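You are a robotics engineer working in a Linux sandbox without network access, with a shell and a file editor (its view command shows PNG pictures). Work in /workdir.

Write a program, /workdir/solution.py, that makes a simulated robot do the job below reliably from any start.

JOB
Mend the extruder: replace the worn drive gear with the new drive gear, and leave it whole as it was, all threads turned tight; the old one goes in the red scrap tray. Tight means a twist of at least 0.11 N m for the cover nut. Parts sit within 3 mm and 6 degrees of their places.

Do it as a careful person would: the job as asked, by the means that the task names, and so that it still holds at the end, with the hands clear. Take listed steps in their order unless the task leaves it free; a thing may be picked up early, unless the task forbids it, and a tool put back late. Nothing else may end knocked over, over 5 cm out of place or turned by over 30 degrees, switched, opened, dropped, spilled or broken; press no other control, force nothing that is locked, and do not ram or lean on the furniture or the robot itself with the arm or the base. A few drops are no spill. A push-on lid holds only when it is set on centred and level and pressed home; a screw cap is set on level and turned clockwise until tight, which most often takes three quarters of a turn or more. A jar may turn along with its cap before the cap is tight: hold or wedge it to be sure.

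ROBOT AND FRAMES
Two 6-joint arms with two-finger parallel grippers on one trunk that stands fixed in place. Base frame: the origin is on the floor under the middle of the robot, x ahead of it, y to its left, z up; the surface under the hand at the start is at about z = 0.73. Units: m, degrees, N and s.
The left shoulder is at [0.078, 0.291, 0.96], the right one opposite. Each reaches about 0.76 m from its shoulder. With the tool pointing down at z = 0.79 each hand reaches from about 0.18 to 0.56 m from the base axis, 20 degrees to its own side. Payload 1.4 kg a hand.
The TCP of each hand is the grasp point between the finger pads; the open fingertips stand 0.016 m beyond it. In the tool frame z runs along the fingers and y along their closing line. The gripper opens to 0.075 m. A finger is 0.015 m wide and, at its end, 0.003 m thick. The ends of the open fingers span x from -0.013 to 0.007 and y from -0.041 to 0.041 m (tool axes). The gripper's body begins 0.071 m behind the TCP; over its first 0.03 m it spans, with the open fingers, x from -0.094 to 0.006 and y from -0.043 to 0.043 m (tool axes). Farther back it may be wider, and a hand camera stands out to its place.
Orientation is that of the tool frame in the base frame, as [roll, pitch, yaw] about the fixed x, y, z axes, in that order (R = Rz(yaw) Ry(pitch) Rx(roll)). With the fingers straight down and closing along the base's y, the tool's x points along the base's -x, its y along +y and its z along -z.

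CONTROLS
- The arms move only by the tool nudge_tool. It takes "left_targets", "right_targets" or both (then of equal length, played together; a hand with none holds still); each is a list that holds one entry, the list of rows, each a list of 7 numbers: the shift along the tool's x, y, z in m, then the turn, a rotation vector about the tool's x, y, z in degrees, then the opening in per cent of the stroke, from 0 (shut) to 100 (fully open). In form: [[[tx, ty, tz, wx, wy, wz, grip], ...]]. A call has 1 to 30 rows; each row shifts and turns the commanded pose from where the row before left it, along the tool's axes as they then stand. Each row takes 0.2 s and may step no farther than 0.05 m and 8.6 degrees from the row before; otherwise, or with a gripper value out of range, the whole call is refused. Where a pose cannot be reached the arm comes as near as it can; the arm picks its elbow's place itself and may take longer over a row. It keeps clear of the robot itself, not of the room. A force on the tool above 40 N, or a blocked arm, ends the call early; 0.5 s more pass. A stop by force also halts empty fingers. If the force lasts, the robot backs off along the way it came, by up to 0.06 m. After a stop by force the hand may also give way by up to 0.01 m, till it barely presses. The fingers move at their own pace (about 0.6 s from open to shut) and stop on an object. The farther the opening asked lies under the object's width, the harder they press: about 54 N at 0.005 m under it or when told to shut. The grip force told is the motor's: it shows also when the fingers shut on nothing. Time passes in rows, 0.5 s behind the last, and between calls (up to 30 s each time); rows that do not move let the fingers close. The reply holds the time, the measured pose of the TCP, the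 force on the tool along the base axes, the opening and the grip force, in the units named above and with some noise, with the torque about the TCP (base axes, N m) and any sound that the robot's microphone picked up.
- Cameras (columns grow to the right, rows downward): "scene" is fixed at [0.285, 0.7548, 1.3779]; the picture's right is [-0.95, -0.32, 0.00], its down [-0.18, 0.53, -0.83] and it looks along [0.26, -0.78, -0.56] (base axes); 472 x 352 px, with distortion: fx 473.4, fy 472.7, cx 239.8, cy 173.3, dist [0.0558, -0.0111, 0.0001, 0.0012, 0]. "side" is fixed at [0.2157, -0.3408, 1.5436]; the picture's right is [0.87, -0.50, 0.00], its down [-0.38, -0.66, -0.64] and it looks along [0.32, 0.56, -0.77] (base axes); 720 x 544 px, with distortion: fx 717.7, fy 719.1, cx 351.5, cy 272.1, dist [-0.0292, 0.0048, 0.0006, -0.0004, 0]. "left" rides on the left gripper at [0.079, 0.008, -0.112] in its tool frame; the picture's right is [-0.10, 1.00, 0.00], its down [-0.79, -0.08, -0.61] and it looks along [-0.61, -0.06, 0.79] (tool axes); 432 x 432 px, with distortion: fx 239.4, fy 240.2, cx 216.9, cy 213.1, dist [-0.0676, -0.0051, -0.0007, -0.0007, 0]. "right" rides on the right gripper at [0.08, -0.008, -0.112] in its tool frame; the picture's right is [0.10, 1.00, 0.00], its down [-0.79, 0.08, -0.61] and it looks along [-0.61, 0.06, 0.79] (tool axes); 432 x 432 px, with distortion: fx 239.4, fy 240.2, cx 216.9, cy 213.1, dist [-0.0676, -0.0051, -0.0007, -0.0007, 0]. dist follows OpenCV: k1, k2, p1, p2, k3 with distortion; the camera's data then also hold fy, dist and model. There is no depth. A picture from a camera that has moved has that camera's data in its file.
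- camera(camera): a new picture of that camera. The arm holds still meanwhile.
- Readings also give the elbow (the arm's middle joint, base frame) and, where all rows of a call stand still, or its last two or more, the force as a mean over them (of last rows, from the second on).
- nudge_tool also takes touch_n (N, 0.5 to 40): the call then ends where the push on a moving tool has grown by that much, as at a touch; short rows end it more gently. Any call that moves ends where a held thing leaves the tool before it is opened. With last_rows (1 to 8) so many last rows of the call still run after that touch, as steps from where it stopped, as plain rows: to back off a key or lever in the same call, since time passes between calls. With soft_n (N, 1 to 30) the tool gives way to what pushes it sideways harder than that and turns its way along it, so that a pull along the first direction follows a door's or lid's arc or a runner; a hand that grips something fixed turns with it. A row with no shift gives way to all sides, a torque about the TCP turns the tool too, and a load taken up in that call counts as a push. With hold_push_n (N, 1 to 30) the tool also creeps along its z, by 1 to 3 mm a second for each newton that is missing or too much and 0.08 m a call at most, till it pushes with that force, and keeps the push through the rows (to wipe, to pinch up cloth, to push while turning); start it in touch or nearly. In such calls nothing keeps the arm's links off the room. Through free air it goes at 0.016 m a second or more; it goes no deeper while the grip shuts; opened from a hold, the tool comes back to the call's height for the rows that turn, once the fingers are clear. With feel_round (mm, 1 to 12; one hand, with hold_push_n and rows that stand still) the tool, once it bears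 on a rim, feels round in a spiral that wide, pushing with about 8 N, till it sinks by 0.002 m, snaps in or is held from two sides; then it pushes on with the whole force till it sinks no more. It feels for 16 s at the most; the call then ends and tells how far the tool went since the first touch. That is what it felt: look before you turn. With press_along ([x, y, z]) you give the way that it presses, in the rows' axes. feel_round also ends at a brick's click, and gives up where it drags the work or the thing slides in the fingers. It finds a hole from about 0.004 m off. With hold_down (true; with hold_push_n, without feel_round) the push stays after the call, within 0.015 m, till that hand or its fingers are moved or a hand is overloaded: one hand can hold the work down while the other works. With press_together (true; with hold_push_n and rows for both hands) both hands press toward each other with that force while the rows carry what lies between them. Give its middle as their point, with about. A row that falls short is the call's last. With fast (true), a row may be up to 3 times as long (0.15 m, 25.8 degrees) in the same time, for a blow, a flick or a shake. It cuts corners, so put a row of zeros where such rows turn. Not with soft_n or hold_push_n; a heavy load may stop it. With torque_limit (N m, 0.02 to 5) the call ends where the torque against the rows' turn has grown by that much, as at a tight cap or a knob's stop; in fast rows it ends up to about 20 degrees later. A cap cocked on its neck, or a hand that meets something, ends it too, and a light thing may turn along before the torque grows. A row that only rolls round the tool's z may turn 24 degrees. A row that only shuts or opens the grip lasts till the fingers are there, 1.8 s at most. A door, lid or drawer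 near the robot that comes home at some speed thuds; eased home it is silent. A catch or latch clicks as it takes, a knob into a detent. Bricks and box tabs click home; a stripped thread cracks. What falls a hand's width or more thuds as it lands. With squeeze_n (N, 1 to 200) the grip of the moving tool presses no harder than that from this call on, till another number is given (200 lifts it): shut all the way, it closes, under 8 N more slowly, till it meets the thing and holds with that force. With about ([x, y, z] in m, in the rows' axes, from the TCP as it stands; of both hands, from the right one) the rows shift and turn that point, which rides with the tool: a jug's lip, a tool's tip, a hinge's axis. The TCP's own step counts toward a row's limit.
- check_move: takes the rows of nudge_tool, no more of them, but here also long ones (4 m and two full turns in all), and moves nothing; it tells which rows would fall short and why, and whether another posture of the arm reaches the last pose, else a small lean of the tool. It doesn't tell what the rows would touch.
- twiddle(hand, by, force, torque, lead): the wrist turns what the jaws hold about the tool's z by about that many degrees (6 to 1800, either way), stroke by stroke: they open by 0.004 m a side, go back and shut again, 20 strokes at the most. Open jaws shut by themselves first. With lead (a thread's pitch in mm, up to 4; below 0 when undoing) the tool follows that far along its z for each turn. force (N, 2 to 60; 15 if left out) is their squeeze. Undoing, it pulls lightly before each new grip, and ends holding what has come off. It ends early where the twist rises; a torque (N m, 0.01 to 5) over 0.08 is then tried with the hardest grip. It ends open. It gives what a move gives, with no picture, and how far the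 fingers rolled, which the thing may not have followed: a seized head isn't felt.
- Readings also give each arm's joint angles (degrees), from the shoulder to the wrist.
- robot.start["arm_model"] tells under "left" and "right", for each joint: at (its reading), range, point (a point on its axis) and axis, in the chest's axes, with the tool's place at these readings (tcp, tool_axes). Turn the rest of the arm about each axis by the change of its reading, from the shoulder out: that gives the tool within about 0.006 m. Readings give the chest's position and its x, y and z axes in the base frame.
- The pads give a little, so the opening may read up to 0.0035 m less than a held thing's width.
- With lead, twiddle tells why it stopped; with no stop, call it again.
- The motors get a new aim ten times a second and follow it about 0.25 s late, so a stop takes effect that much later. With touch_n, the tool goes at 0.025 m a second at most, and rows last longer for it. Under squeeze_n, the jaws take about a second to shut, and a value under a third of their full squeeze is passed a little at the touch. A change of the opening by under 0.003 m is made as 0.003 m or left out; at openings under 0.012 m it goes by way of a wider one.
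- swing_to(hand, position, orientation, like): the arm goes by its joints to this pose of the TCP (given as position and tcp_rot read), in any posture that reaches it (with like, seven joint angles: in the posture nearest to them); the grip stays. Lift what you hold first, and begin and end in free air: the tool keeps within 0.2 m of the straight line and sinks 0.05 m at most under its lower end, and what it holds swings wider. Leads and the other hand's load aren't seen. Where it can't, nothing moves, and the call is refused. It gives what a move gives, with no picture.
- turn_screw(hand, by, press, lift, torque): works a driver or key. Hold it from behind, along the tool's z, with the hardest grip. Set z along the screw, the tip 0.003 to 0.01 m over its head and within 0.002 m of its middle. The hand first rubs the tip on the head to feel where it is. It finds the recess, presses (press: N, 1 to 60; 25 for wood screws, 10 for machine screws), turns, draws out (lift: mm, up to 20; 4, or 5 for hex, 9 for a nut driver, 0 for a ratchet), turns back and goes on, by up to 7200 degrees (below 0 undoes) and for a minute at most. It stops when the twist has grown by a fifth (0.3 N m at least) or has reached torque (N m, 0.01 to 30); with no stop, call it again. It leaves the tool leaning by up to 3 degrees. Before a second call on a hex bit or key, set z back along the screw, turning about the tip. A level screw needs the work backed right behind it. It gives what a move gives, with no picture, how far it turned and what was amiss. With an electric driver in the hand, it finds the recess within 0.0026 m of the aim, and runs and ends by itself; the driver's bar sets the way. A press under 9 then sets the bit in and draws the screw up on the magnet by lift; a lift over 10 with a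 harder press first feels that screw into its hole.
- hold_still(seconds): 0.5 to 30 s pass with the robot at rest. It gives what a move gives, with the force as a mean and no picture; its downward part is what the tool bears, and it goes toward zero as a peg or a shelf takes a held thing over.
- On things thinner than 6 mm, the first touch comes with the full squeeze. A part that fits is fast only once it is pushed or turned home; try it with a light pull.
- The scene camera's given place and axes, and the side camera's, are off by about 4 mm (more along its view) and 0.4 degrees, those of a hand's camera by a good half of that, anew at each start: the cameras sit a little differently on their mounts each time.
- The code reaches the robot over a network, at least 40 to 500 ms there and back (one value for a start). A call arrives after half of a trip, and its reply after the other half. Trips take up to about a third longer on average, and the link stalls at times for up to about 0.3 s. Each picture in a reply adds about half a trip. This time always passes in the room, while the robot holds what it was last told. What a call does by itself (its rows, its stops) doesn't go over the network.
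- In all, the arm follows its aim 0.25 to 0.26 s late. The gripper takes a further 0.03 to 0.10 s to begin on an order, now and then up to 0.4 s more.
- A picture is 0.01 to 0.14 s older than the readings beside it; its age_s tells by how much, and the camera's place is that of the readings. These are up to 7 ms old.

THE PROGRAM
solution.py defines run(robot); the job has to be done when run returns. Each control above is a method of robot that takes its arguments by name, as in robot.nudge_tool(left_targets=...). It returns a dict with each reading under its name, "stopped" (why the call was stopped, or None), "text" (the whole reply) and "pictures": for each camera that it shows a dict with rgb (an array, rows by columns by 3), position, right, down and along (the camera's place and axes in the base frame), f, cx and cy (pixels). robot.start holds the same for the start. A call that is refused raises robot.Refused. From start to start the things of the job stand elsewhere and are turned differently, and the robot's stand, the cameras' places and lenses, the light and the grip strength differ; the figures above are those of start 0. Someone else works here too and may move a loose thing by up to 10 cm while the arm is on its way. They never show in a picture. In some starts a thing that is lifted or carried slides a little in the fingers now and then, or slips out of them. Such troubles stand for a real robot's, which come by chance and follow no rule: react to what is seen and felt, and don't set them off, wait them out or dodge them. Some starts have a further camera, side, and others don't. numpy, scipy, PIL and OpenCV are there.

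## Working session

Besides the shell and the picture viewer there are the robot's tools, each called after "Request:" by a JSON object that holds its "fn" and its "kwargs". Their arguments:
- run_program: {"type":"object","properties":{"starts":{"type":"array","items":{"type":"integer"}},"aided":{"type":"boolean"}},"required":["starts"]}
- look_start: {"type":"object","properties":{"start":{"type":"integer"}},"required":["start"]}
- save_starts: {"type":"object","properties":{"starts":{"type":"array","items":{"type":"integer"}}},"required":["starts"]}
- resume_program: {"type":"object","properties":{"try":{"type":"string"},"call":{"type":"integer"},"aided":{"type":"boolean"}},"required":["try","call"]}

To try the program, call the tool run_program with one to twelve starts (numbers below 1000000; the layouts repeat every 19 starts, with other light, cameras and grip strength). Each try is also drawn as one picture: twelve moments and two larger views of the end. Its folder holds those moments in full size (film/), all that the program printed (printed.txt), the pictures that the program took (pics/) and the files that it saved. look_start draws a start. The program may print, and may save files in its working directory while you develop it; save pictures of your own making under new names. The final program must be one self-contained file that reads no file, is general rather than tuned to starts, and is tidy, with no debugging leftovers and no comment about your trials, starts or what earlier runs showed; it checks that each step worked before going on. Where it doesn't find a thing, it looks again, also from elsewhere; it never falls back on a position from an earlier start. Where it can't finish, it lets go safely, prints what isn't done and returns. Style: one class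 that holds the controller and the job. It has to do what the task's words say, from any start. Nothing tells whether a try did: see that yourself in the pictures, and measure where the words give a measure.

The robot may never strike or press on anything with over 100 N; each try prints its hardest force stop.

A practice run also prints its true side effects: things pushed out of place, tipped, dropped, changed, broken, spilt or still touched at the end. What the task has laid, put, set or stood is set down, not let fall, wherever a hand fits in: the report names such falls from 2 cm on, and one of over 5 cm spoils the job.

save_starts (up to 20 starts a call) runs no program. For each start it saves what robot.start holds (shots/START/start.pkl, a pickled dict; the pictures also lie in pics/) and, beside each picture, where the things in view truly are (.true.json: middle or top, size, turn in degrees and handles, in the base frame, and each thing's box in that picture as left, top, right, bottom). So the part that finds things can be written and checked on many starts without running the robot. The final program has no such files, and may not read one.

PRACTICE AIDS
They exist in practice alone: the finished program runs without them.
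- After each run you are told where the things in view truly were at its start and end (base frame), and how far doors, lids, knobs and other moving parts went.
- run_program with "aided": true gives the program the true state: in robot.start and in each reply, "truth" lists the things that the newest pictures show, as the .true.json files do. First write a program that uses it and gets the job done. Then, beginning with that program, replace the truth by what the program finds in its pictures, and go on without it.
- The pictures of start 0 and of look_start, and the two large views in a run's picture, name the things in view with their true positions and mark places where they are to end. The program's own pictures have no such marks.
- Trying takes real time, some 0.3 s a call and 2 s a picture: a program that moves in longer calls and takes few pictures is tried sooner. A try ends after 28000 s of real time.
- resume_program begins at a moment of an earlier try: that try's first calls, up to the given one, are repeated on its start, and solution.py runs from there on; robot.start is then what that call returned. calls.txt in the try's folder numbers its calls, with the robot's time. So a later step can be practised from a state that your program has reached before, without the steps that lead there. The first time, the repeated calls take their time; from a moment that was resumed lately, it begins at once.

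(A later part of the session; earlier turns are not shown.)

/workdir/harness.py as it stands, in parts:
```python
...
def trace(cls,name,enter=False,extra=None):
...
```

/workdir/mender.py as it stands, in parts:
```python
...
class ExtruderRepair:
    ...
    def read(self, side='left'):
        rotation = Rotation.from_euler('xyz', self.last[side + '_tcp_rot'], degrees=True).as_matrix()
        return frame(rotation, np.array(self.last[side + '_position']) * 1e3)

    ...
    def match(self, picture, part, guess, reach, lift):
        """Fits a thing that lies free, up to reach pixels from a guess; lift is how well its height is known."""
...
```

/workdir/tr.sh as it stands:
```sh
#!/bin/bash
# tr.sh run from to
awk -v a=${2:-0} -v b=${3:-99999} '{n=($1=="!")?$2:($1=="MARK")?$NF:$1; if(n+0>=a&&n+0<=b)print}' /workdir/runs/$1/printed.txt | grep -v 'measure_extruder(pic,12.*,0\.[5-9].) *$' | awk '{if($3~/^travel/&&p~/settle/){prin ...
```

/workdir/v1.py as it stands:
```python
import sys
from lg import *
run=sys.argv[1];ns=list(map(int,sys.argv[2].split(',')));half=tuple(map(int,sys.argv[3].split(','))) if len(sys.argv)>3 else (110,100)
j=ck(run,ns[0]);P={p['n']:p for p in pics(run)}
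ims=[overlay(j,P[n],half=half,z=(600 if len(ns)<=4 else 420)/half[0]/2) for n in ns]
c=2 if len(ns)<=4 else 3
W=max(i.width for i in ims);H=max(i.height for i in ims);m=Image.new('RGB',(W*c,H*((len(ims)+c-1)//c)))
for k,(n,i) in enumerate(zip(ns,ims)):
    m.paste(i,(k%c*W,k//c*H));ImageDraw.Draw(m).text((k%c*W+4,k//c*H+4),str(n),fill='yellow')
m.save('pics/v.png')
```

View /workdir/pics/v.png

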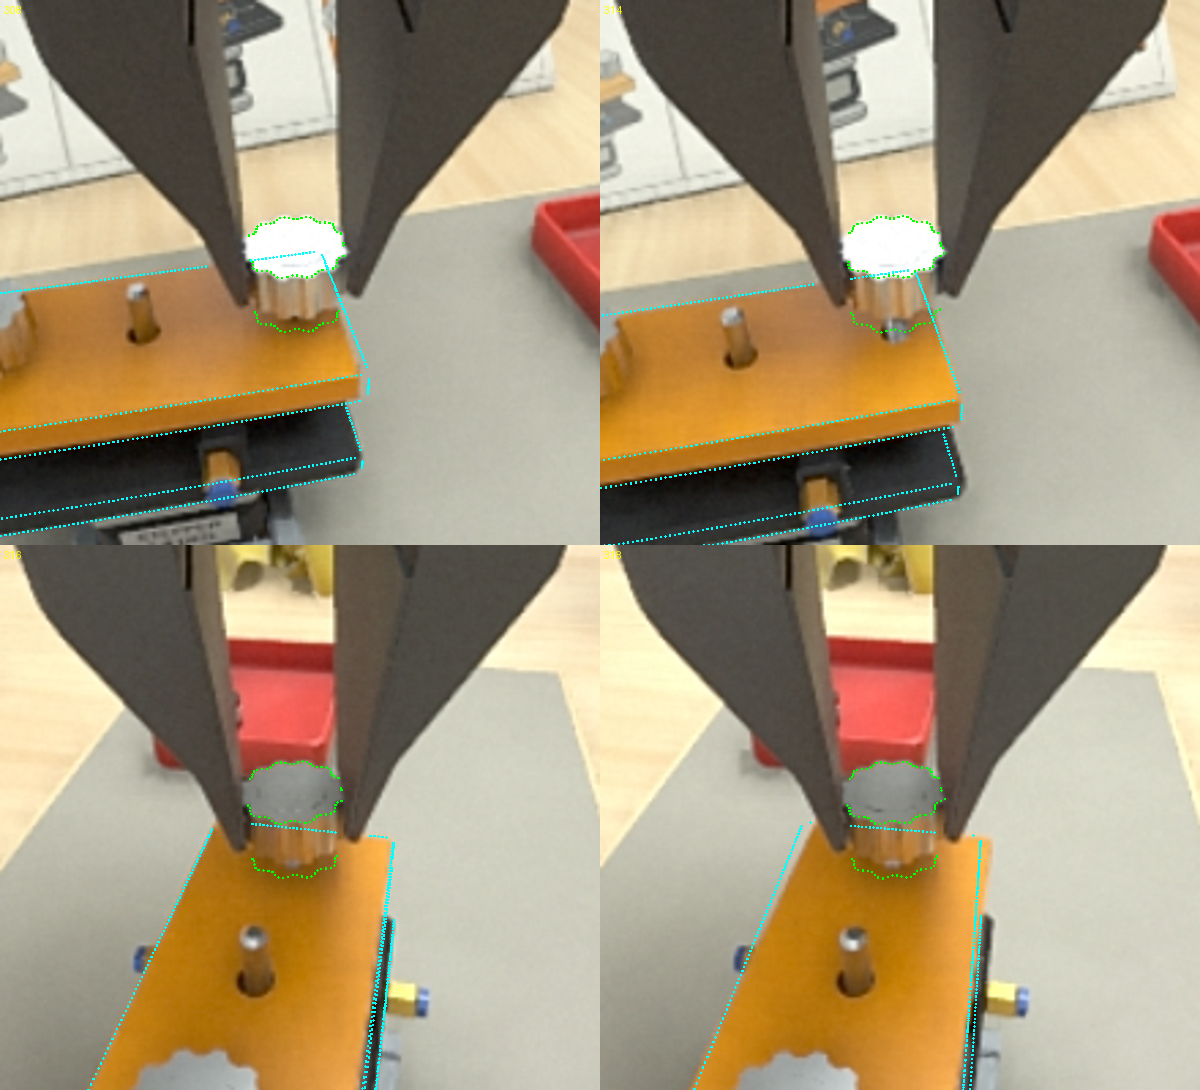

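```bash
cd /workdir && cat > sm.py <<'EOF'
"summary of runs: per step time, counts"
import sys,re,glob,collections
for d in sorted(glob.glob('/workdir/runs/'+sys.argv[1]+'_start*'),key=lambda s:int(s.split('start')[-1])):
    import os
    f=d+'/trace.txt' if os.path.exists(d+'/trace.txt') else d+'/printed.txt'
    L=open(f).read().split('\n');out=[];cur=None
    for l in L:
        if l.startswith('MARK'):
            w=l.split();cur=dict(name=w[1][:1]+':'+(''.join(x[0] for x in w[2:-2]) if w[2]!='None' else ''),call=w[-1],c=collections.Counter(),t=None,ev=[]);out.append(cur);continue
        if cur is None: continue
        m=re.match(r'\s*(\d+)\s+(\d+)\s+(\w+)\((.*)',l)
        if m:
            if cur['t'] is None: cur['t']=int(m[2])
            cur['e']=int(m[2])
            if '->' not in l or m[3] in('stroke','close_on'): cur['c'][m[3]]+=1
        elif l.startswith(('Trying','Stopped','The hand','Traceback')): cur['ev'].append(l[:70])
        elif l.strip().startswith('!') and not any(k in l for k in('torque grew','heard: snap')): cur['ev'].append(l.strip()[:60])
    s=d.split('/')[-1]+' '
    for c in out:
        k=c['c'];x=''.join(f' {a}{k[n]}' for n,a,lim in(('offer','of',1),('pull','pl',1),('stroke','st',0),('inspect','in',0),('tip_over','tip',0),('tighten','ti',1),('calibrate','cal',1),('find_extruder','FE',0)) if k[n]>lim)
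        s+=f"[{c['name']}@{c['call']} {c.get('e',0)-(c['t'] or 0)}s{x}{' '+' | '.join(c['ev']) if c['ev'] else ''}] "
    print(s)
EOF
python3 sm.py 030; for s in 0 1 2 4 16; do echo == $s; grep -A12 'offer(cover nut' runs/030_start$s/printed.txt | grep 'look\|settle' | sed 's/  */ /g; s/w2[0-9.]* g[0-9]* F\[[^]]*\] Mz[-0-9.]*//; s/rest\[[^]]*\]//' | cut -c1-170; done | head -50
```

```text
030_start0 [s:@0 41s] [t:fw@15 34s ! 23 None heard: pop] [t:cn1@30 103s st14] [t:cn2@59 112s st15 ! 84 None left hand out of reach, approached as far as the a] [t:c@89 35s ! 90 None left hand out of reach, approached as far as the a] [s:wg@104 53s] [p:ng@124 41s in1] [p:c@143 33s] [p:cn1@158 117s st14 ti2] [p:cn2@195 194s of2 pl2 st15 in1 ti2 ! 196 None left hand out of reach, approached as far as the  | ! 253 stopped in row 15 (left hand): the held thing left the | Trying again: the cover nut 2 is not where it should be.] [p:fw@267 51s] 
030_start1 [s:@0 38s] [t:fw@15 32s ! 23 None heard: pop] [t:cn1@30 96s st14] [t:cn2@59 93s st14] [t:c@87 29s] [s:wg@99 56s] [p:ng@123 57s of2 in1] [p:c@150 31s] [p:cn1@165 109s st14 ti2] [p:cn2@204 139s st14 in1 ! 239 stopped in row 16 (left hand): the held thing left the | Trying again: the cover nut 2 is not where it should be.] [p:fw@258 101s of4] 
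030_start2 [s:@0 44s] [t:fw@17 33s ! 25 None heard: pop] [t:cn1@32 100s st14] [t:cn2@62 105s st14] [t:c@94 31s] [s:wg@106 52s] [p:ng@126 86s of4 in1] [p:c@161 33s] [p:cn1@176 111s st14 ti2] [p:cn2@213 152s of2 pl2 st14] [p:fw@267 50s] 
030_start4 [s:@0 36s] [t:fw@15 31s ! 23 None heard: pop] [t:cn1@31 95s st14] [t:cn2@61 124s pl2 st22] [t:c@105 31s] [s:wg@119 47s] [p:ng@139 69s in2 tip1] [p:c@172 29s] [p:cn1@187 125s of2 pl2 st14] [p:cn2@234 166s of2 pl2 st18 in1 Trying again: the cover nut 2 is not where it should be.] [p:fw@305 47s] 
030_start6 [s:@0 43s] [t:fw@15 41s ! 25 None heard: pop] [t:cn1@32 134s pl2 st18] [t:cn2@70 150s pl2 st27] [t:c@117 44s] [s:wg@134 87s] [p:ng@164 112s in3 tip1 ! 185 None left hand out of reach, approached as far as the ] [p:c@210 43s] [p:cn1@229 187s of3 pl3 st14] [p:cn2@291 94s FE1 Trying again: the extruder was out of sight. | Stopped: the cover nut 2 is out of reach. Not done: put on the cover n] 
030_start16 [s:@0 43s] [t:fw@15 44s ! 27 None heard: pop] [t:cn1@34 129s pl2 st18] [t:cn2@72 148s pl2 st27] [t:c@122 41s] [s:wg@138 83s] [p:ng@166 54s in1] [p:c@189 34s] [p:cn1@204 125s st14] [p:cn2@244 140s st23] [p:fw@293 59s] 
== 0
 165 489 settle(<-3.3 34.3 56.4 y9 t20>) -> <-3.1 34.9 56.5 y10 t20>  part<0.2 35.7 36.6 y24 t0> held[ 3.6 0.1 19.9] q0.72
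 166 489 look() -> pic <-3.3 32.4 57.6 y10 t20>  part<-0.5 33.6 37.7 y25 t1> held[ 3.9 0.2 19.7] q0.70  TRUE [527. 163. 843.] y-15 t1 body [525. 130. 780.] t0
 167 493 settle(<-3.0 34.2 40.3 y9 t20>) -> <-2.5 34.5 40.8 y10 t20>  part<0.5 35.3 21.0 y25 t0> held[ 3.9 0.2 19.7] q0.70
 168 493 look() -> pic <-2.4 34.9 40.5 y10 t20>  part<0.4 35.8 20.8 y25 t0> held[ 4. 0.3 19.5] q0.73  TRUE [527. 166. 826.] y-16 t0 body [525. 130. 780.] t0
 209 620 settle(<-3.3 -34.8 56.5 y-1 t20>) -> <-3.4 -35.8 55.5 y-1 t20>  part<-0.2 -36.0 35.6 y44 t0> held[ 3.7 -0.2 19.9] q0.79
 210 620 look() -> pic <-1.9 -37.2 55.0 y1 t19>  part<1.3 -36.5 35.3 y47 t1> held[ 3.5 0.1 19.7] q0.69  TRUE [526. 93. 842.] y5 t1 body [525. 130. 780.] t0
 211 624 settle(<-3.5 -35.1 40.2 y-1 t20>) -> <-4.2 -35.6 39.5 y-1 t20>  part<-0.8 -35.6 19.8 y45 t0> held[ 3.5 0.1 19.7] q0.69
 212 624 look() -> pic <-2.8 -37.1 36.9 y1 t20>  part<0.7 -36.3 17.3 y46 t2> held[ 3.5 0.1 19.6] q0.70  TRUE [524. 94. 827.] y3 t1 body [525. 130. 780.] t0
 213 628 settle(<-3.4 -35.1 40.1 y-1 t20>) -> <-3.3 -35.6 40.6 y-1 t20>  part<0.1 -35.6 20.9 y45 t0> held[ 3.5 0.1 19.6] q0.70
 223 649 settle(<-2.0 -35.2 39.1 y-1 t20>) -> <-2.4 -35.1 39.0 y-1 t20>  part<-0.4 -34.8 20.4 y45 t0> held[ 4.5 0.2 18.2] q0.54
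 224 649 look() -> pic <-2.4 -34.8 39.3 y-1 t20>  part<-0.4 -34.6 20.8 y45 t0> held[ 4.5 0.2 18.1] q0.76  TRUE [524. 97. 829.] y2 t3 body [525. 130. 780.] t0
 228 662 look() -> pic <-1.9 -36.0 30.5 y-2 t20>  part<0.3 -35.7 12.0 y45 t1> held[ 4.3 0.1 18. ] q0.78  TRUE [525. 96. 821.] y3 t1 body [525. 130. 781.] t1
== 1
 172 466 settle(<-3.3 34.4 56.5 y15 t20>) -> <-3.6 34.7 56.1 y15 t20>  part<-0.4 35.4 36.1 y28 t0> held[ 3.6 -0.2 20. ] q0.71
 173 466 look() -> pic <-1.4 33.5 57.2 y16 t19>  part<2.0 34.7 36.8 y29 t1> held[ 3.3 -0.1 20.4] q0.71  TRUE [527. 214. 844.] y-11 t1 body [525. 180. 780.] t0
 174 469 settle(<-3.7 34.1 40.9 y15 t20>) -> <-3.6 34.1 41.6 y15 t20>  part<0.1 34.9 21.2 y28 t0> held[ 3.3 -0.1 20.4] q0.71
 175 469 look() -> pic <-3.5 34.4 41.7 y15 t20>  part<0.5 35.4 21.1 y29 t0> held[ 3.1 -0.1 20.7] q0.64  TRUE [524. 215. 828.] y-12 t0 body [525. 180. 780.] t0
 211 577 settle(<-3.8 -35.3 57.1 y5 t20>) -> <-4.0 -34.9 56.4 y5 t19>  part<-0.3 -34.6 35.8 y3 t0> held[ 3.3 -0.1 20.7] q0.74
 212 577 look() -> pic <-2.5 -35.2 56.8 y6 t19>  part<-0.1 -34.6 36.7 y4 t1> held[ 4.3 0. 19.7] q0.62  TRUE [526. 145. 842.] y-8 t1 body [525. 180. 780.] t0
 213 581 settle(<-2.6 -35.3 40.5 y5 t20>) -> <-2.5 -35.4 40.2 y5 t20>  part<0.1 -35.0 20.2 y3 t0> held[ 4.3 0. 19.7] q0.62
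 214 581 look() -> pic <-1.3 -36.1 37.7 y7 t20>  part<1.0 -35.1 18.0 y4 t2> held[ 4.6 0. 19.3] q0.69  TRUE [526. 145. 826.] y-8 t0 body [525. 180. 780.] t0
 215 585 settle(<-2.2 -35.3 40.3 y5 t20>) -> <-2.5 -34.9 40.6 y5 t19>  part<-0.3 -34.5 20.8 y3 t0> held[ 4.6 0. 19.3] q0.69
== 2
 183 522 settle(<-2.8 34.6 57.5 y15 t20>) -> <-3.0 34.4 59.4 y15 t20>  part<-0.1 34.8 38.3 y27 t0> held[ 4.5 -0.3 20.8] q0.73
 184 522 look() -> pic <-1.3 33.9 60.5 y15 t19>  part<0.9 34.9 39.9 y28 t1> held[ 4.5 0.2 20.2] q0.65  TRUE [528. 214. 846.] y-13 t1 body [525. 180. 780.] t0
 185 526 settle(<-2.5 34.1 41.1 y15 t20>) -> <-3.9 34.3 39.4 y15 t20>  part<-1.6 35.2 18.9 y27 t0> held[ 4.5 0.2 20.2] q0.65
 186 526 look() -> pic <-3.1 34.5 38.9 y15 t20>  part<-0.9 35.5 18.5 y27 t0> held[ 4.6 0.3 20. ] q0.66  TRUE [526. 215. 824.] y-13 t0 body [525. 180. 780.] t0
 220 635 settle(<-3.7 -35.0 57.4 y5 t20>) -> <-3.9 -34.7 58.5 y5 t20>  part<-0.2 -34.6 37.6 y12 t0> held[ 3.6 -0.4 20.9] q0.74
 221 635 look() -> pic <-1.4 -34.8 58.2 y6 t19>  part<1.6 -34.1 37.3 y12 t1> held[ 3.8 0.1 20.8] q0.68  TRUE [527. 145. 844.] y0 t1 body [525. 180. 780.] t0
 222 639 settle(<-3.4 -35.5 41.3 y5 t20>) -> <-4.1 -34.9 42.7 y5 t20>  part<-0.7 -34.5 21.9 y11 t0> held[ 3.8 0.1 20.8] q0.68
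 223 639 look() -> pic <-2.5 -36.8 39.6 y6 t21>  part<1.1 -35.5 18.9 y12 t2> held[ 3.8 0.1 20.8] q0.68  TRUE [524. 145. 829.] y-1 t0 body [525. 180. 780.] t0
 224 643 settle(<-3.4 -35.5 41.3 y5 t20>) -> <-3.6 -36.3 42.5 y5 t20>  part<-0.2 -35.8 21.7 y10 t0> held[ 3.8 0.1 20.8] q0.68
 234 664 settle(<-1.9 -35.4 40.3 y5 t20>) -> <-3.5 -35.7 38.9 y5 t19>  part<-1.7 -35.2 19.1 y10 t0> held[ 4.8 0.2 19.3] q0.60
 235 664 look() -> pic <-3.3 -35.4 38.8 y5 t20>  part<-1.3 -34.9 19.0 y10 t0> held[ 4.8 0.2 19.2] q0.66  TRUE [523. 146. 828.] y-3 t3 body [525. 180. 780.] t0
 236 668 settle(<-1.9 -35.4 40.2 y5 t20>) -> <-3.2 -35.7 37.7 y5 t19>  part<-1.3 -35.3 18.0 y10 t0> held[ 4.8 0.2 19.2] q0.66
 237 668 look() -> pic <-3.3 -36.0 37.8 y5 t19>  part<-1.5 -35.6 18.0 y10 t0> held[ 4.7 0.2 19.2] q0.69  TRUE [523. 146. 827.] y-3 t3 body [525. 180. 780.] t0
 238 672 settle(<-2.0 -35.4 40.2 y5 t20>) -> <-1.1 -36.3 41.6 y5 t20>  part<0.9 -35.9 21.9 y10 t0> held[ 4.7 0.2 19.2] q0.69
 239 672 look() -> pic <-1.0 -36.7 41.4 y5 t20>  part<0.9 -36.2 21.7 y10 t0> held[ 4.8 0.3 19.2] q0.65  TRUE [525. 145. 831.] y-3 t3 body [525. 180. 780.] t0
== 4
 194 492 settle(<-3.3 34.4 56.5 y5 t20>) -> <-3.4 35.1 56.4 y5 t20>  part<-0.1 35.7 36.4 y22 t0> held[ 3.7 0.4 19.9] q0.71
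 195 492 look() -> pic <-1.9 35.7 57.8 y5 t19>  part<0.6 36.1 37.8 y22 t1> held[ 4.2 0.2 19.7] q0.73  TRUE [527. 116. 843.] y-18 t0 body [525. 80. 780.] t0
 196 496 settle(<-2.7 34.6 40.4 y5 t20>) -> <-2.3 34.6 41.8 y5 t20>  part<0.4 35.0 21.8 y22 t0> held[ 4.2 0.2 19.7] q0.73
 197 496 look() -> pic <-2.0 34.2 40.9 y4 t20>  part<0.6 34.4 21.0 y21 t1> held[ 4.3 0.3 19.6] q0.70  TRUE [527. 115. 827.] y-18 t1 body [525. 80. 780.] t0
 204 510 settle(<-3.2 34.5 40.9 y5 t20>) -> <-3.1 35.1 40.2 y5 t20>  part<0.1 35.6 19.8 y22 t0> held[ 3.9 0.3 20.2] q0.53
 205 510 look() -> pic <-2.8 35.0 40.0 y5 t20>  part<0.3 35.4 19.6 y22 t0> held[ 4. 0.2 20.2] q0.68  TRUE [526. 116. 826.] y-17 t1 body [525. 80. 780.] t0
 209 521 look() -> pic <-2.6 35.8 35.4 y5 t20>  part<0.7 36.4 15.1 y22 t1> held[ 4. 0.2 20.2] q0.69  TRUE [526. 117. 822.] y-17 t1 body [525. 80. 780.] t0
 241 619 settle(<-3.5 -35.2 56.6 y-3 t20>) -> <-4.3 -35.9 57.4 y-3 t20>  part<-0.8 -35.7 37.3 y56 t0> held[ 3.6 0.6 20.1] q0.76
 242 619 look() -> pic <-2.4 -35.6 56.7 y-2 t19>  part<0.6 -35.2 36.9 y57 t1> held[ 3.7 0.4 19.7] q0.64  TRUE [527. 45. 843.] y-75 t0 body [525. 80. 780.] t0
 243 623 settle(<-3.2 -35.1 40.3 y-3 t20>) -> <-4.9 -35.1 34.9 y-3 t20>  part<-1.8 -34.8 15.1 y56 t1> held[ 3.7 0.4 19.7] q0.64
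```

```bash
cd /workdir && W=190 ./tr.sh 030_start0 228 266 | grep -v follow_load; grep -A3 '! 253' runs/030_start0/printed.txt | head -2 | cut -c1-500
```

```text
 228 662 look() -> pic <-1.9 -36.0 30.5 y-2 t20> w21.4 g53 F[-1.9 -0.4 -1.3] Mz-0.03 part<0.3 -35.7 12.0 y45 t1> held[ 4.3 0.1 18. ] q0.78 rest[ 2.5 -4.5 -3.7 4.4 -0. 2.6] TRUE [525. 
 228 662 catch_thread(cover nut 2)
 229 665 pull(cover nut 2,7)
 230 665 look() -> pic <-2.2 -34.7 30.5 y-72 t19> w21.4 g53 F[-2.6 0.9 0.4] Mz0.01 part<-1.2 -36.7 11.9 y-26 t1> held[ 4.1 0.1 18.2] q0.72 rest[ 0.6 -5.4 -3.1 4.2 -0.4 1.6] TRUE [5
 231 669 glide(<0.2 -33.3 37.6 y-70 t19>) -> <0.6 -33.5 31.6 y-71 t19> w21.4 g53 F[-0.6 0.7 -3.5] Mz-0.02 part<1.5 -35.4 13.0 y-24 t1> held[ 4.1 0.1 18.2] q0.72
 232 669 look() -> pic <-2.3 -33.8 30.9 y-73 t19> w21.4 g53 F[-0.6 0.7 -3.5] Mz-0.02 part<-1.2 -35.9 12.2 y-26 t1> held[ 4. 0. 18.4] q0.70 rest[ 0.2 -4.3 -3.5 4.4 -0.8 1.4] TRUE [
 233 672 glide(<0.2 -33.3 30.6 y-70 t19>) -> <-0.4 -33.8 31.1 y-70 t20> w21.4 g53 F[-0.3 0.6 -1.2] Mz-0.01 part<0.7 -35.9 12.4 y-24 t1> held[ 4. 0. 18.4] q0.70
 233 672 pull(cover nut 2,7) -> False 
 233 672 catch_thread(cover nut 2) -> True 
 233 672 screw_down(cover nut 2)
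 234 677 stroke(cover nut 2,55,-105) -> True <0.8 -33.1 36.4 y-106 t20> w21.1 g32 F[-1.6 -0.2 0. ] Mz0.07
 235 683 stroke(cover nut 2,55,-105) -> True <1.2 -31.3 37.4 y-105 t19> w21.4 g42 F[-4.6 2.1 0.7] Mz0.03
 236 688 stroke(cover nut 2,55,-105) -> True <1.5 -32.7 38.1 y-105 t20> w21.4 g41 F[ 5.1 -3.3 2.8] Mz0.04
 237 693 stroke(cover nut 2,55,-105) -> True <0.4 -33.1 36.1 y-105 t19> w21.2 g34 F[-5.4 0.9 0.1] Mz0.05
 238 698 stroke(cover nut 2,55,-105) -> True <0.5 -31.4 36.2 y-106 t20> w21.0 g36 F[-4.3 1.1 0. ] Mz0.03
 239 703 stroke(cover nut 2,55,-105) -> True <0.4 -33.5 37.2 y-105 t20> w21.0 g37 F[1. 0. 0.] Mz0.02
 240 708 stroke(cover nut 2,55,-105) -> True <0.5 -32.3 35.5 y-105 t20> w20.9 g36 F[-1.1 -0.7 1.7] Mz0.06
 241 713 stroke(cover nut 2,55,-105) -> True <0.8 -34.2 34.0 y-106 t20> w21.0 g33 F[-1.3 0.5 1.2] Mz0.03
 242 718 stroke(cover nut 2,55,-105) -> True <-0.0 -34.4 34.1 y-106 t20> w20.9 g33 F[-2.5 -0.2 0.8] Mz0.05
 243 723 stroke(cover nut 2,55,-105) -> True <2.5 -32.1 34.2 y-105 t20> w21.4 g41 F[ 3.2 -1.2 1. ] Mz0.02
 244 728 stroke(cover nut 2,55,-105) -> True <1.9 -31.8 35.5 y-105 t20> w21.4 g42 F[ 0.2 -0.5 0.2] Mz0.02
 245 733 stroke(cover nut 2,55,-105) -> True <0.7 -33.9 32.6 y-105 t20> w21.4 g32 F[ 4.3 -1.2 1.7] Mz0.02
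 246 739 stroke(cover nut 2,55,-105) -> True <1.1 -34.6 32.0 y-106 t20> w21.1 g33 F[-5.3 1.3 -0.1] Mz0.02
 ! 247 stopped in row 18 (left hand): the torque grew by the amount asked; the commanded pose is now the measured one stopped in row 18 (left hand): the torque grew by the amount asked;
 247 744 stroke(cover nut 2,55,-105) -> False <1.9 -33.5 33.0 y-80 t20> w21.1 g32 F[-2.8 0.6 -1.6] Mz-0.14
 247 744 tighten(cover nut 2,-105)
 252 751 tighten(cover nut 2,-105) -> False 
 ! 253 stopped in row 15 (left hand): the held thing left the tool; the commanded pose is now the measured one stopped in row 15 (left hand): the held thing left the tool; the commanded
 253 757 find(cover nut 2)
 253 757 inspect(cover nut 2,[531.6 92.7 813.9])
 254 760 travel(<-3.1 -33.6 56.0 y-24 t20>,41,False) -> <-2.9 -32.7 59.5 y-24 t20> w41.0 g0 F[ 0.5 -0.1 0.7] Mz0.01
 255 760 measure_loose(pic,cover nut 2,26,3) -> True [530. 93.2 823.7]<-1.6 -34.5 10.9 y0 t0> q0.77 TRUE [526. 95. 815.] y-58 t0 body [525. 130. 780.] t0
 255 760 inspect(cover nut 2,[531.6 92.7 813.9]) -> True 
 255 760 put_on(cover nut 2)
 255 760 reach_seat(cover nut 2)
 256 767 travel(<-3.1 -33.5 52.0 y-26 t20>,36) -> <-2.7 -33.6 52.4 y-26 t20> w36.0 g0 F[ 0.6 -1. -0.8] Mz-0.01
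 257 767 look() -> pic <-4.0 -34.1 52.7 y-27 t20> w36.0 g0 F[ 0.6 -1. -0.8] Mz-0.01 rest[-1.3 -0.5 0.3 0.4 0.3 -1.6]
 258 771 settle(<-3.1 -33.5 28.0 y-26 t20>) -> <-3.7 -33.3 26.7 y-26 t20> w36.0 g0 F[ 1.4 0.1 -0.8] Mz-0.01
 259 771 look() -> pic <-3.0 -33.1 26.4 y-25 t20> w36.0 g0 F[ 1.4 0.1 -0.8] Mz-0.01 rest[-0.6 -0.3 -0.1 0.4 0. -1.3]
 260 773 close_on(cover nut 2,<-0.0 -35.0 8.0 y-0 t0>) -> <-3.1 -33.4 26.4 y-25 t20> w21.5 g53 F[0.4 0.7 0. ] Mz0.00
 261 773 look() -> pic <-3.0 -33.5 26.3 y-25 t20> w21.5 g53 F[0.4 0.7 0. ] Mz0.00 rest[-0.5 -0.3 -0.1 0.3 0.2 -1.4]
 261 773 drive_home(cover nut 2,-0.58)
 262 773 look() -> pic <-2.9 -33.5 26.4 y-25 t20> w21.5 g53 F[0.4 0.7 0. ] Mz0.00 part<-1.3 -33.8 10.0 y11 t0> held[ 4.2 0.4 15.9] q0.68 rest[-0.4 -0.3 -0.1 0.3 0.2 -1.4] TRUE [526. 9
 262 773 screw_down(cover nut 2)
 ! 263 stopped in row 9 (left hand): the torque grew by the amount asked; the commanded pose is now the measured one stopped in row 9 (left hand): the torque grew by the amount asked; t
 263 777 stroke(cover nut 2,55,-105) -> False <-1.4 -35.0 29.9 y42 t20> w21.2 g40 F[-1.6 2.7 -0.9] Mz-0.13
 263 777 tighten(cover nut 2,-105)
 266 781 tighten(cover nut 2,-105) -> True 
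 266 781 drive_home(cover nut 2,-0.58) -> True 
 266 781 let_go(seat,10)
      ! 253 stopped in row 15 (left hand): the held thing left the tool; the commanded pose is now the measured one stopped in row 15 (left hand): the held thing left the tool; the commanded pose is now the measured one
Trying again: the cover nut 2 is not where it should be.
```

```bash
cd /workdir && W=190 ./tr.sh 030_start1 234 290 | grep -v 'follow_load\|measure_ext' | sed 's/rest\[[^]]*\]//; s/F\[[^]]*\]//'
```

```text
 234 644 stroke(cover nut 2,65,-105) -> True <2.2 -32.7 32.9 y-105 t20> w21.5 g29  Mz0.07
 235 649 stroke(cover nut 2,65,-105) -> True <1.2 -31.9 32.2 y-105 t20> w21.1 g28  Mz0.04
 236 653 stroke(cover nut 2,65,-105) -> True <2.1 -33.1 32.2 y-105 t20> w21.5 g28  Mz0.04
 237 658 stroke(cover nut 2,65,-105) -> True <0.7 -34.2 30.8 y-105 t20> w21.1 g28  Mz0.07
 238 663 stroke(cover nut 2,65,-105) -> True <3.0 -30.2 32.0 y-104 t20> w21.1 g28  Mz0.18
 ! 239 stopped in row 16 (left hand): the held thing left the tool; the commanded pose is now the measured one stopped in row 16 (left hand): the held thing left the tool; the commanded
 239 668 find(cover nut 2)
 239 668 inspect(cover nut 2,[525.4 140. 814.3])
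 240 671 travel(<-3.2 -33.9 56.0 y-19 t20>,41,False) -> <-2.1 -35.6 59.8 y-19 t21> w41.3 g0  Mz-0.01
 241 671 measure_loose(pic,cover nut 2,26,3) -> True [523.6 140.1 822. ]<-1.8 -34.9 8.7 y-0 t0> q0.80 TRUE [524. 145. 815.] y-49 t0 body [525. 180. 780.] t0
 241 671 inspect(cover nut 2,[525.4 140. 814.3]) -> True 
 241 671 put_on(cover nut 2)
 241 671 reach_seat(cover nut 2)
 242 677 travel(<-3.2 -33.8 52.0 y-20 t20>,36) -> <-2.7 -35.2 50.9 y-20 t20> w36.3 g0  Mz-0.01
 243 677 look() -> pic <-2.3 -36.6 51.2 y-18 t20> w36.3 g0  Mz-0.01 
 244 681 settle(<-3.2 -33.8 28.0 y-20 t20>) -> <-4.4 -34.0 28.3 y-20 t20> w36.3 g0  Mz0.02
 245 681 look() -> pic <-4.9 -34.9 27.9 y-20 t19> w36.3 g0  Mz0.02 
 246 684 settle(<-3.2 -33.8 28.0 y-20 t20>) -> <-3.7 -33.6 27.5 y-20 t20> w36.3 g0  Mz0.00
 247 684 look() -> pic <-3.5 -33.8 27.2 y-19 t20> w36.3 g0  Mz0.00 
 248 686 close_on(cover nut 2,<0.0 -35.0 8.0 y0 t0>) -> <-3.8 -34.5 27.0 y-19 t20> w21.6 g45  Mz-0.02
 249 686 look() -> pic <-4.2 -35.0 26.6 y-20 t20> w21.6 g45  Mz-0.02 
 249 686 drive_home(cover nut 2,5.19)
 250 686 look() -> pic <-4.2 -35.2 26.6 y-20 t20> w21.6 g45  Mz-0.02 part<-1.0 -36.0 7.8 y24 t1> held[ 3.3 0.2 18.8] q0.70  TRUE [524.
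 250 686 screw_down(cover nut 2)
 ! 251 stopped in row 8 (left hand): the torque grew by the amount asked; the commanded pose is now the measured one stopped in row 8 (left hand): the torque grew by the amount asked; t
 251 690 stroke(cover nut 2,65,-105) -> False <2.5 -33.2 31.0 y55 t20> w21.1 g27  Mz-0.09
 251 690 tighten(cover nut 2,-105)
 257 697 tighten(cover nut 2,-105) -> True 
 257 697 drive_home(cover nut 2,5.19) -> True 
 257 697 let_go(seat,10)
MARK put_on feed wheel call 258
 258 700 put_on(feed wheel)
 258 700 fetch(feed wheel)
 258 700 pick_up(feed wheel,[561.2 355.4 763.7],None,(20,26,32,38))
 259 706 travel(<31.8 180.1 -14.6 y7 t20>,48) -> <26.7 176.1 -18.7 y7 t20> w47.7 g0  Mz0.01
 260 706 measure_loose(pic,feed wheel,24,0.10) -> True [561.1 354.8 750.7]<35.0 179.9 -62.1 y61 t0> q0.95 TRUE [560. 358. 745.] y-29 t0 body [525. 180. 780.] t0
 261 710 settle(<31.6 179.5 -42.6 y7 t20>) -> <33.7 179.4 -39.9 y6 t20> w47.7 g0  Mz0.01
 262 710 measure_loose(pic,feed wheel,8,0.10) -> True [561.6 355.7 750.8]<35.6 180.8 -62.1 y61 t0> q0.90 TRUE [560. 358. 745.] y-29 t0 body [525. 180. 780.] t0
 263 714 settle(<32.1 180.4 -42.6 y7 t20>) -> <32.9 180.5 -41.0 y6 t20> w47.7 g0  Mz-0.02
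 264 714 measure_loose(pic,feed wheel,8,0.10) -> True [561.9 355.3 750.8]<35.8 180.4 -62.0 y61 t0> q0.89 TRUE [560. 358. 745.] y-29 t0 body [525. 180. 780.] t0
 265 717 settle(<32.3 179.9 -42.6 y7 t20>) -> <32.0 180.5 -42.6 y7 t20> w47.7 g0  Mz-0.02
 266 717 measure_loose(pic,feed wheel,8,0.10) -> True [561.5 355.5 750.8]<35.5 180.6 -62.0 y61 t0> q0.87 TRUE [560. 358. 745.] y-29 t0 body [525. 180. 780.] t0
 267 718 close_on(feed wheel,<35.5 180.6 -62.0 y61 t0>) -> <32.4 179.7 -42.6 y7 t20> w28.8 g45  Mz0.00
 268 718 measure_loose(pic,feed wheel,6,0.10) -> True [562.4 356.3 750.8]<36.4 181.4 -62.0 y61 t1> q0.75 TRUE [561. 358. 746.] y-29 t0 body [525. 180. 780.] t0
 268 718 offer(feed wheel,-55,0)
 269 725 travel(<-3.2 2.6 62.9 y-55 t20>) -> <-2.5 2.1 64.8 y-55 t20> w28.8 g45  Mz-0.01 part<0.7 -0.4 45.4 y-1 t0> held[ 2.8 1.3 19.6] q0.75
 270 725 look() -> pic <-4.3 -0.1 63.5 y-53 t20> w28.8 g45  Mz-0.01 part<-2.0 -3.0 44.2 y1 t1> held[ 3.2 -0.1 19.4] q0.81  TRUE [524. 1
 271 729 settle(<-1.8 3.0 46.8 y-55 t20>) -> <-2.6 3.6 45.7 y-55 t19> w28.8 g45  Mz-0.01 part<-0.9 0.7 26.3 y-1 t0> held[ 3.2 -0.1 19.4] q0.81
 272 729 look() -> pic <-2.7 4.0 47.3 y-55 t19> w28.8 g45  Mz-0.01 part<-0.9 1.0 27.9 y-1 t1> held[ 3.1 -0.1 19.5] q0.72  TRUE [525. 18
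 273 733 glide(<-2.0 3.1 34.9 y-55 t20>,1.50,1.00) -> <-3.7 4.4 40.1 y-55 t20> w28.8 g45  Mz0.02 part<-1.7 1.3 20.7 y-0 t0> held[ 3.1 -0.1 19.5] q0.72
 273 733 drive_home(feed wheel,-55)
 274 733 look() -> pic <-3.5 4.9 40.2 y-54 t20> w28.8 g45  Mz0.02 part<-1.5 2.0 20.8 y30 t0> held[ 3.3 -0. 19.4] q0.67  TRUE [525. 183
 274 733 rescale(feed wheel,-0.70) -> size 15.24
 274 733 drive_home(feed wheel,-55) -> False 
 274 733 offer(feed wheel,-55,1)
 275 737 settle(<-1.6 2.5 46.5 y-55 t20>) -> <-2.0 2.7 45.7 y-55 t20> w28.8 g45  Mz-0.01 part<-0.4 0.3 26.7 y29 t0> held[ 3.6 -0. 18.9] q0.67
 276 737 look() -> pic <-1.7 3.0 45.5 y-55 t20> w28.8 g45  Mz-0.01 part<-0.1 0.6 26.5 y29 t0> held[ 3.5 -0. 18.9] q0.68  TRUE [526. 18
 277 741 glide(<-1.7 2.5 38.4 y-55 t20>,2) -> <-0.4 2.6 40.2 y-55 t20> w28.8 g45  Mz0.01 part<1.3 0.1 21.3 y29 t0> held[ 3.5 -0. 18.9] q0.68
 279 749 glide(<-1.7 2.5 34.4 y-55 t20>,1.50,1.00) -> <-0.4 2.6 39.7 y-55 t20> w28.8 g45  Mz0.01 part<1.4 0.1 20.8 y29 t0> held[ 3.5 -0. 18.9] q0.68
 279 749 drive_home(feed wheel,-55)
 280 749 look() -> pic <-0.6 3.0 40.3 y-54 t20> w28.8 g45  Mz0.01 part<1.3 0.5 21.4 y60 t0> held[ 3.6 0. 18.8] q0.73  TRUE [527. 181. 82
 280 749 rescale(feed wheel,-0.08) -> size 15.23
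 280 749 drive_home(feed wheel,-55) -> False 
 280 749 offer(feed wheel,-55,2)
 281 753 settle(<-1.6 2.5 46.4 y-55 t20>) -> <-1.4 2.5 46.7 y-55 t20> w28.8 g46  Mz0.03 part<0.2 0.0 27.8 y59 t0> held[ 3.6 0. 18.8] q0.73
 282 753 look() -> pic <-1.7 2.5 47.2 y-55 t20> w28.8 g46  Mz0.03 part<-0.1 -0.0 28.3 y60 t0> held[ 3.6 -0. 18.8] q0.74  TRUE [526. 18
 283 756 glide(<-1.6 2.5 38.4 y-55 t20>,2) -> <-1.0 2.7 40.6 y-55 t20> w28.8 g45  Mz-0.02 part<0.7 0.2 21.7 y59 t0> held[ 3.6 -0. 18.8] q0.74
 285 765 glide(<-1.6 2.5 34.4 y-55 t20>,1.50,1.00) -> <0.2 3.0 40.6 y-55 t20> w28.8 g46  Mz-0.02 part<2.0 0.5 21.7 y60 t1> held[ 3.6 -0. 18.8] q0.74
 285 765 drive_home(feed wheel,-55)
 286 765 look() -> pic <0.4 3.1 40.7 y-55 t20> w28.8 g46  Mz-0.02 part<2.3 0.6 21.9 y60 t1> held[ 3.6 0. 18.8] q0.72  TRUE [528. 180. 82
 286 765 rescale(feed wheel,0.38) -> size 15.27
 286 765 drive_home(feed wheel,-55) -> False 
 286 765 offer(feed wheel,-55,3)
 287 769 settle(<-1.8 2.7 46.6 y-55 t20>) -> <-0.5 2.8 48.2 y-55 t20> w28.8 g45  Mz0.00 part<1.3 0.1 29.1 y60 t0> held[ 3.4 0. 19.1] q0.72
 288 769 look() -> pic <-0.9 2.0 48.1 y-55 t20> w28.8 g45  Mz0.00 part<0.9 -0.7 29.0 y59 t0> held[ 3.4 -0. 19.1] q0.72  TRUE [527. 180
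 289 773 glide(<-1.8 2.7 38.6 y-55 t20>,2) -> <-2.8 2.8 37.5 y-55 t20> w28.8 g45  Mz0.03 part<-1.1 -0.0 18.4 y59 t0> held[ 3.4 -0. 19.1] q0.72
```

```bash
cd /workdir && python3 v1.py 030_start0 210,212,224,228 130,110; grep -h '!.*out of reach' -B2 -A1 runs/030_start0/printed.txt runs/030_start6/printed.txt | sed 's/  */ /g' | cut -c1-260
```

```text
 83 276 pull(cover nut 2,9) -> True 
 83 276 park(cover nut 2)
 ! 84 None left hand out of reach, approached as far as the arm can: row 11 (row 11: joint 4 at its end (1 is at the shoulder); short by 0.004 m and 3.0 degrees)
 84 280 settle(<-41.8 -91.5 -29.7 y58 t20>) -> <-42.1 -87.9 69.9 y55 t19> w21.4 g54 F[-2. 1.1 -0.7] Mz-0.04 part<-41.4 -86.4 50.6 y100 t1> held[ 4.7 0.2 18.9] q0.69
--
 89 296 lift_off(cover)
 89 296 reach_seat(cover)
 ! 90 None left hand out of reach, approached as far as the arm can: row 5 (row 5: joint 4 at its end (1 is at the shoulder); short by 0.007 m and 0.0 degrees)
 90 298 settle(<0.0 3.4 41.8 y-90 t20>) -> <-40.3 -87.7 63.9 y58 t21> w37.3 g0 F[-1.9 0.5 -0.8] Mz0.00
--
 195 587 fetch(cover nut 2)
 195 587 pick_up(cover nut 2,[493.7 38.1 766.9],None,(20,26,32,38))
 ! 196 None left hand out of reach, approached as far as the arm can: row 7 (row 7: joint 4 at its end (1 is at the shoulder); short by 0.011 m and 2.0 degrees)
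 196 590 settle(<-40.3 -92.2 -11.0 y58 t20>) -> <-36.0 -82.5 74.5 y57 t19> w33.0 g0 F[-4. 2.4 -1.2] Mz-0.06
--
 184 563 find(new gear)
 184 563 inspect(new gear,[392.2 67.2 734.2])
 ! 185 None left hand out of reach, approached as far as the arm can: row 6 (row 6: joint 4 at its end (1 is at the shoulder); short by 0.006 m and 0.0 degrees)
 185 566 travel(<-146.4 -10.3 -16.5 y-36 t20>,33,False) -> <-148.6 -20.8 63.7 y-112 t35> w29.3 g0 F[ 3.5 -3.6 -0.7] Mz-0.03
```

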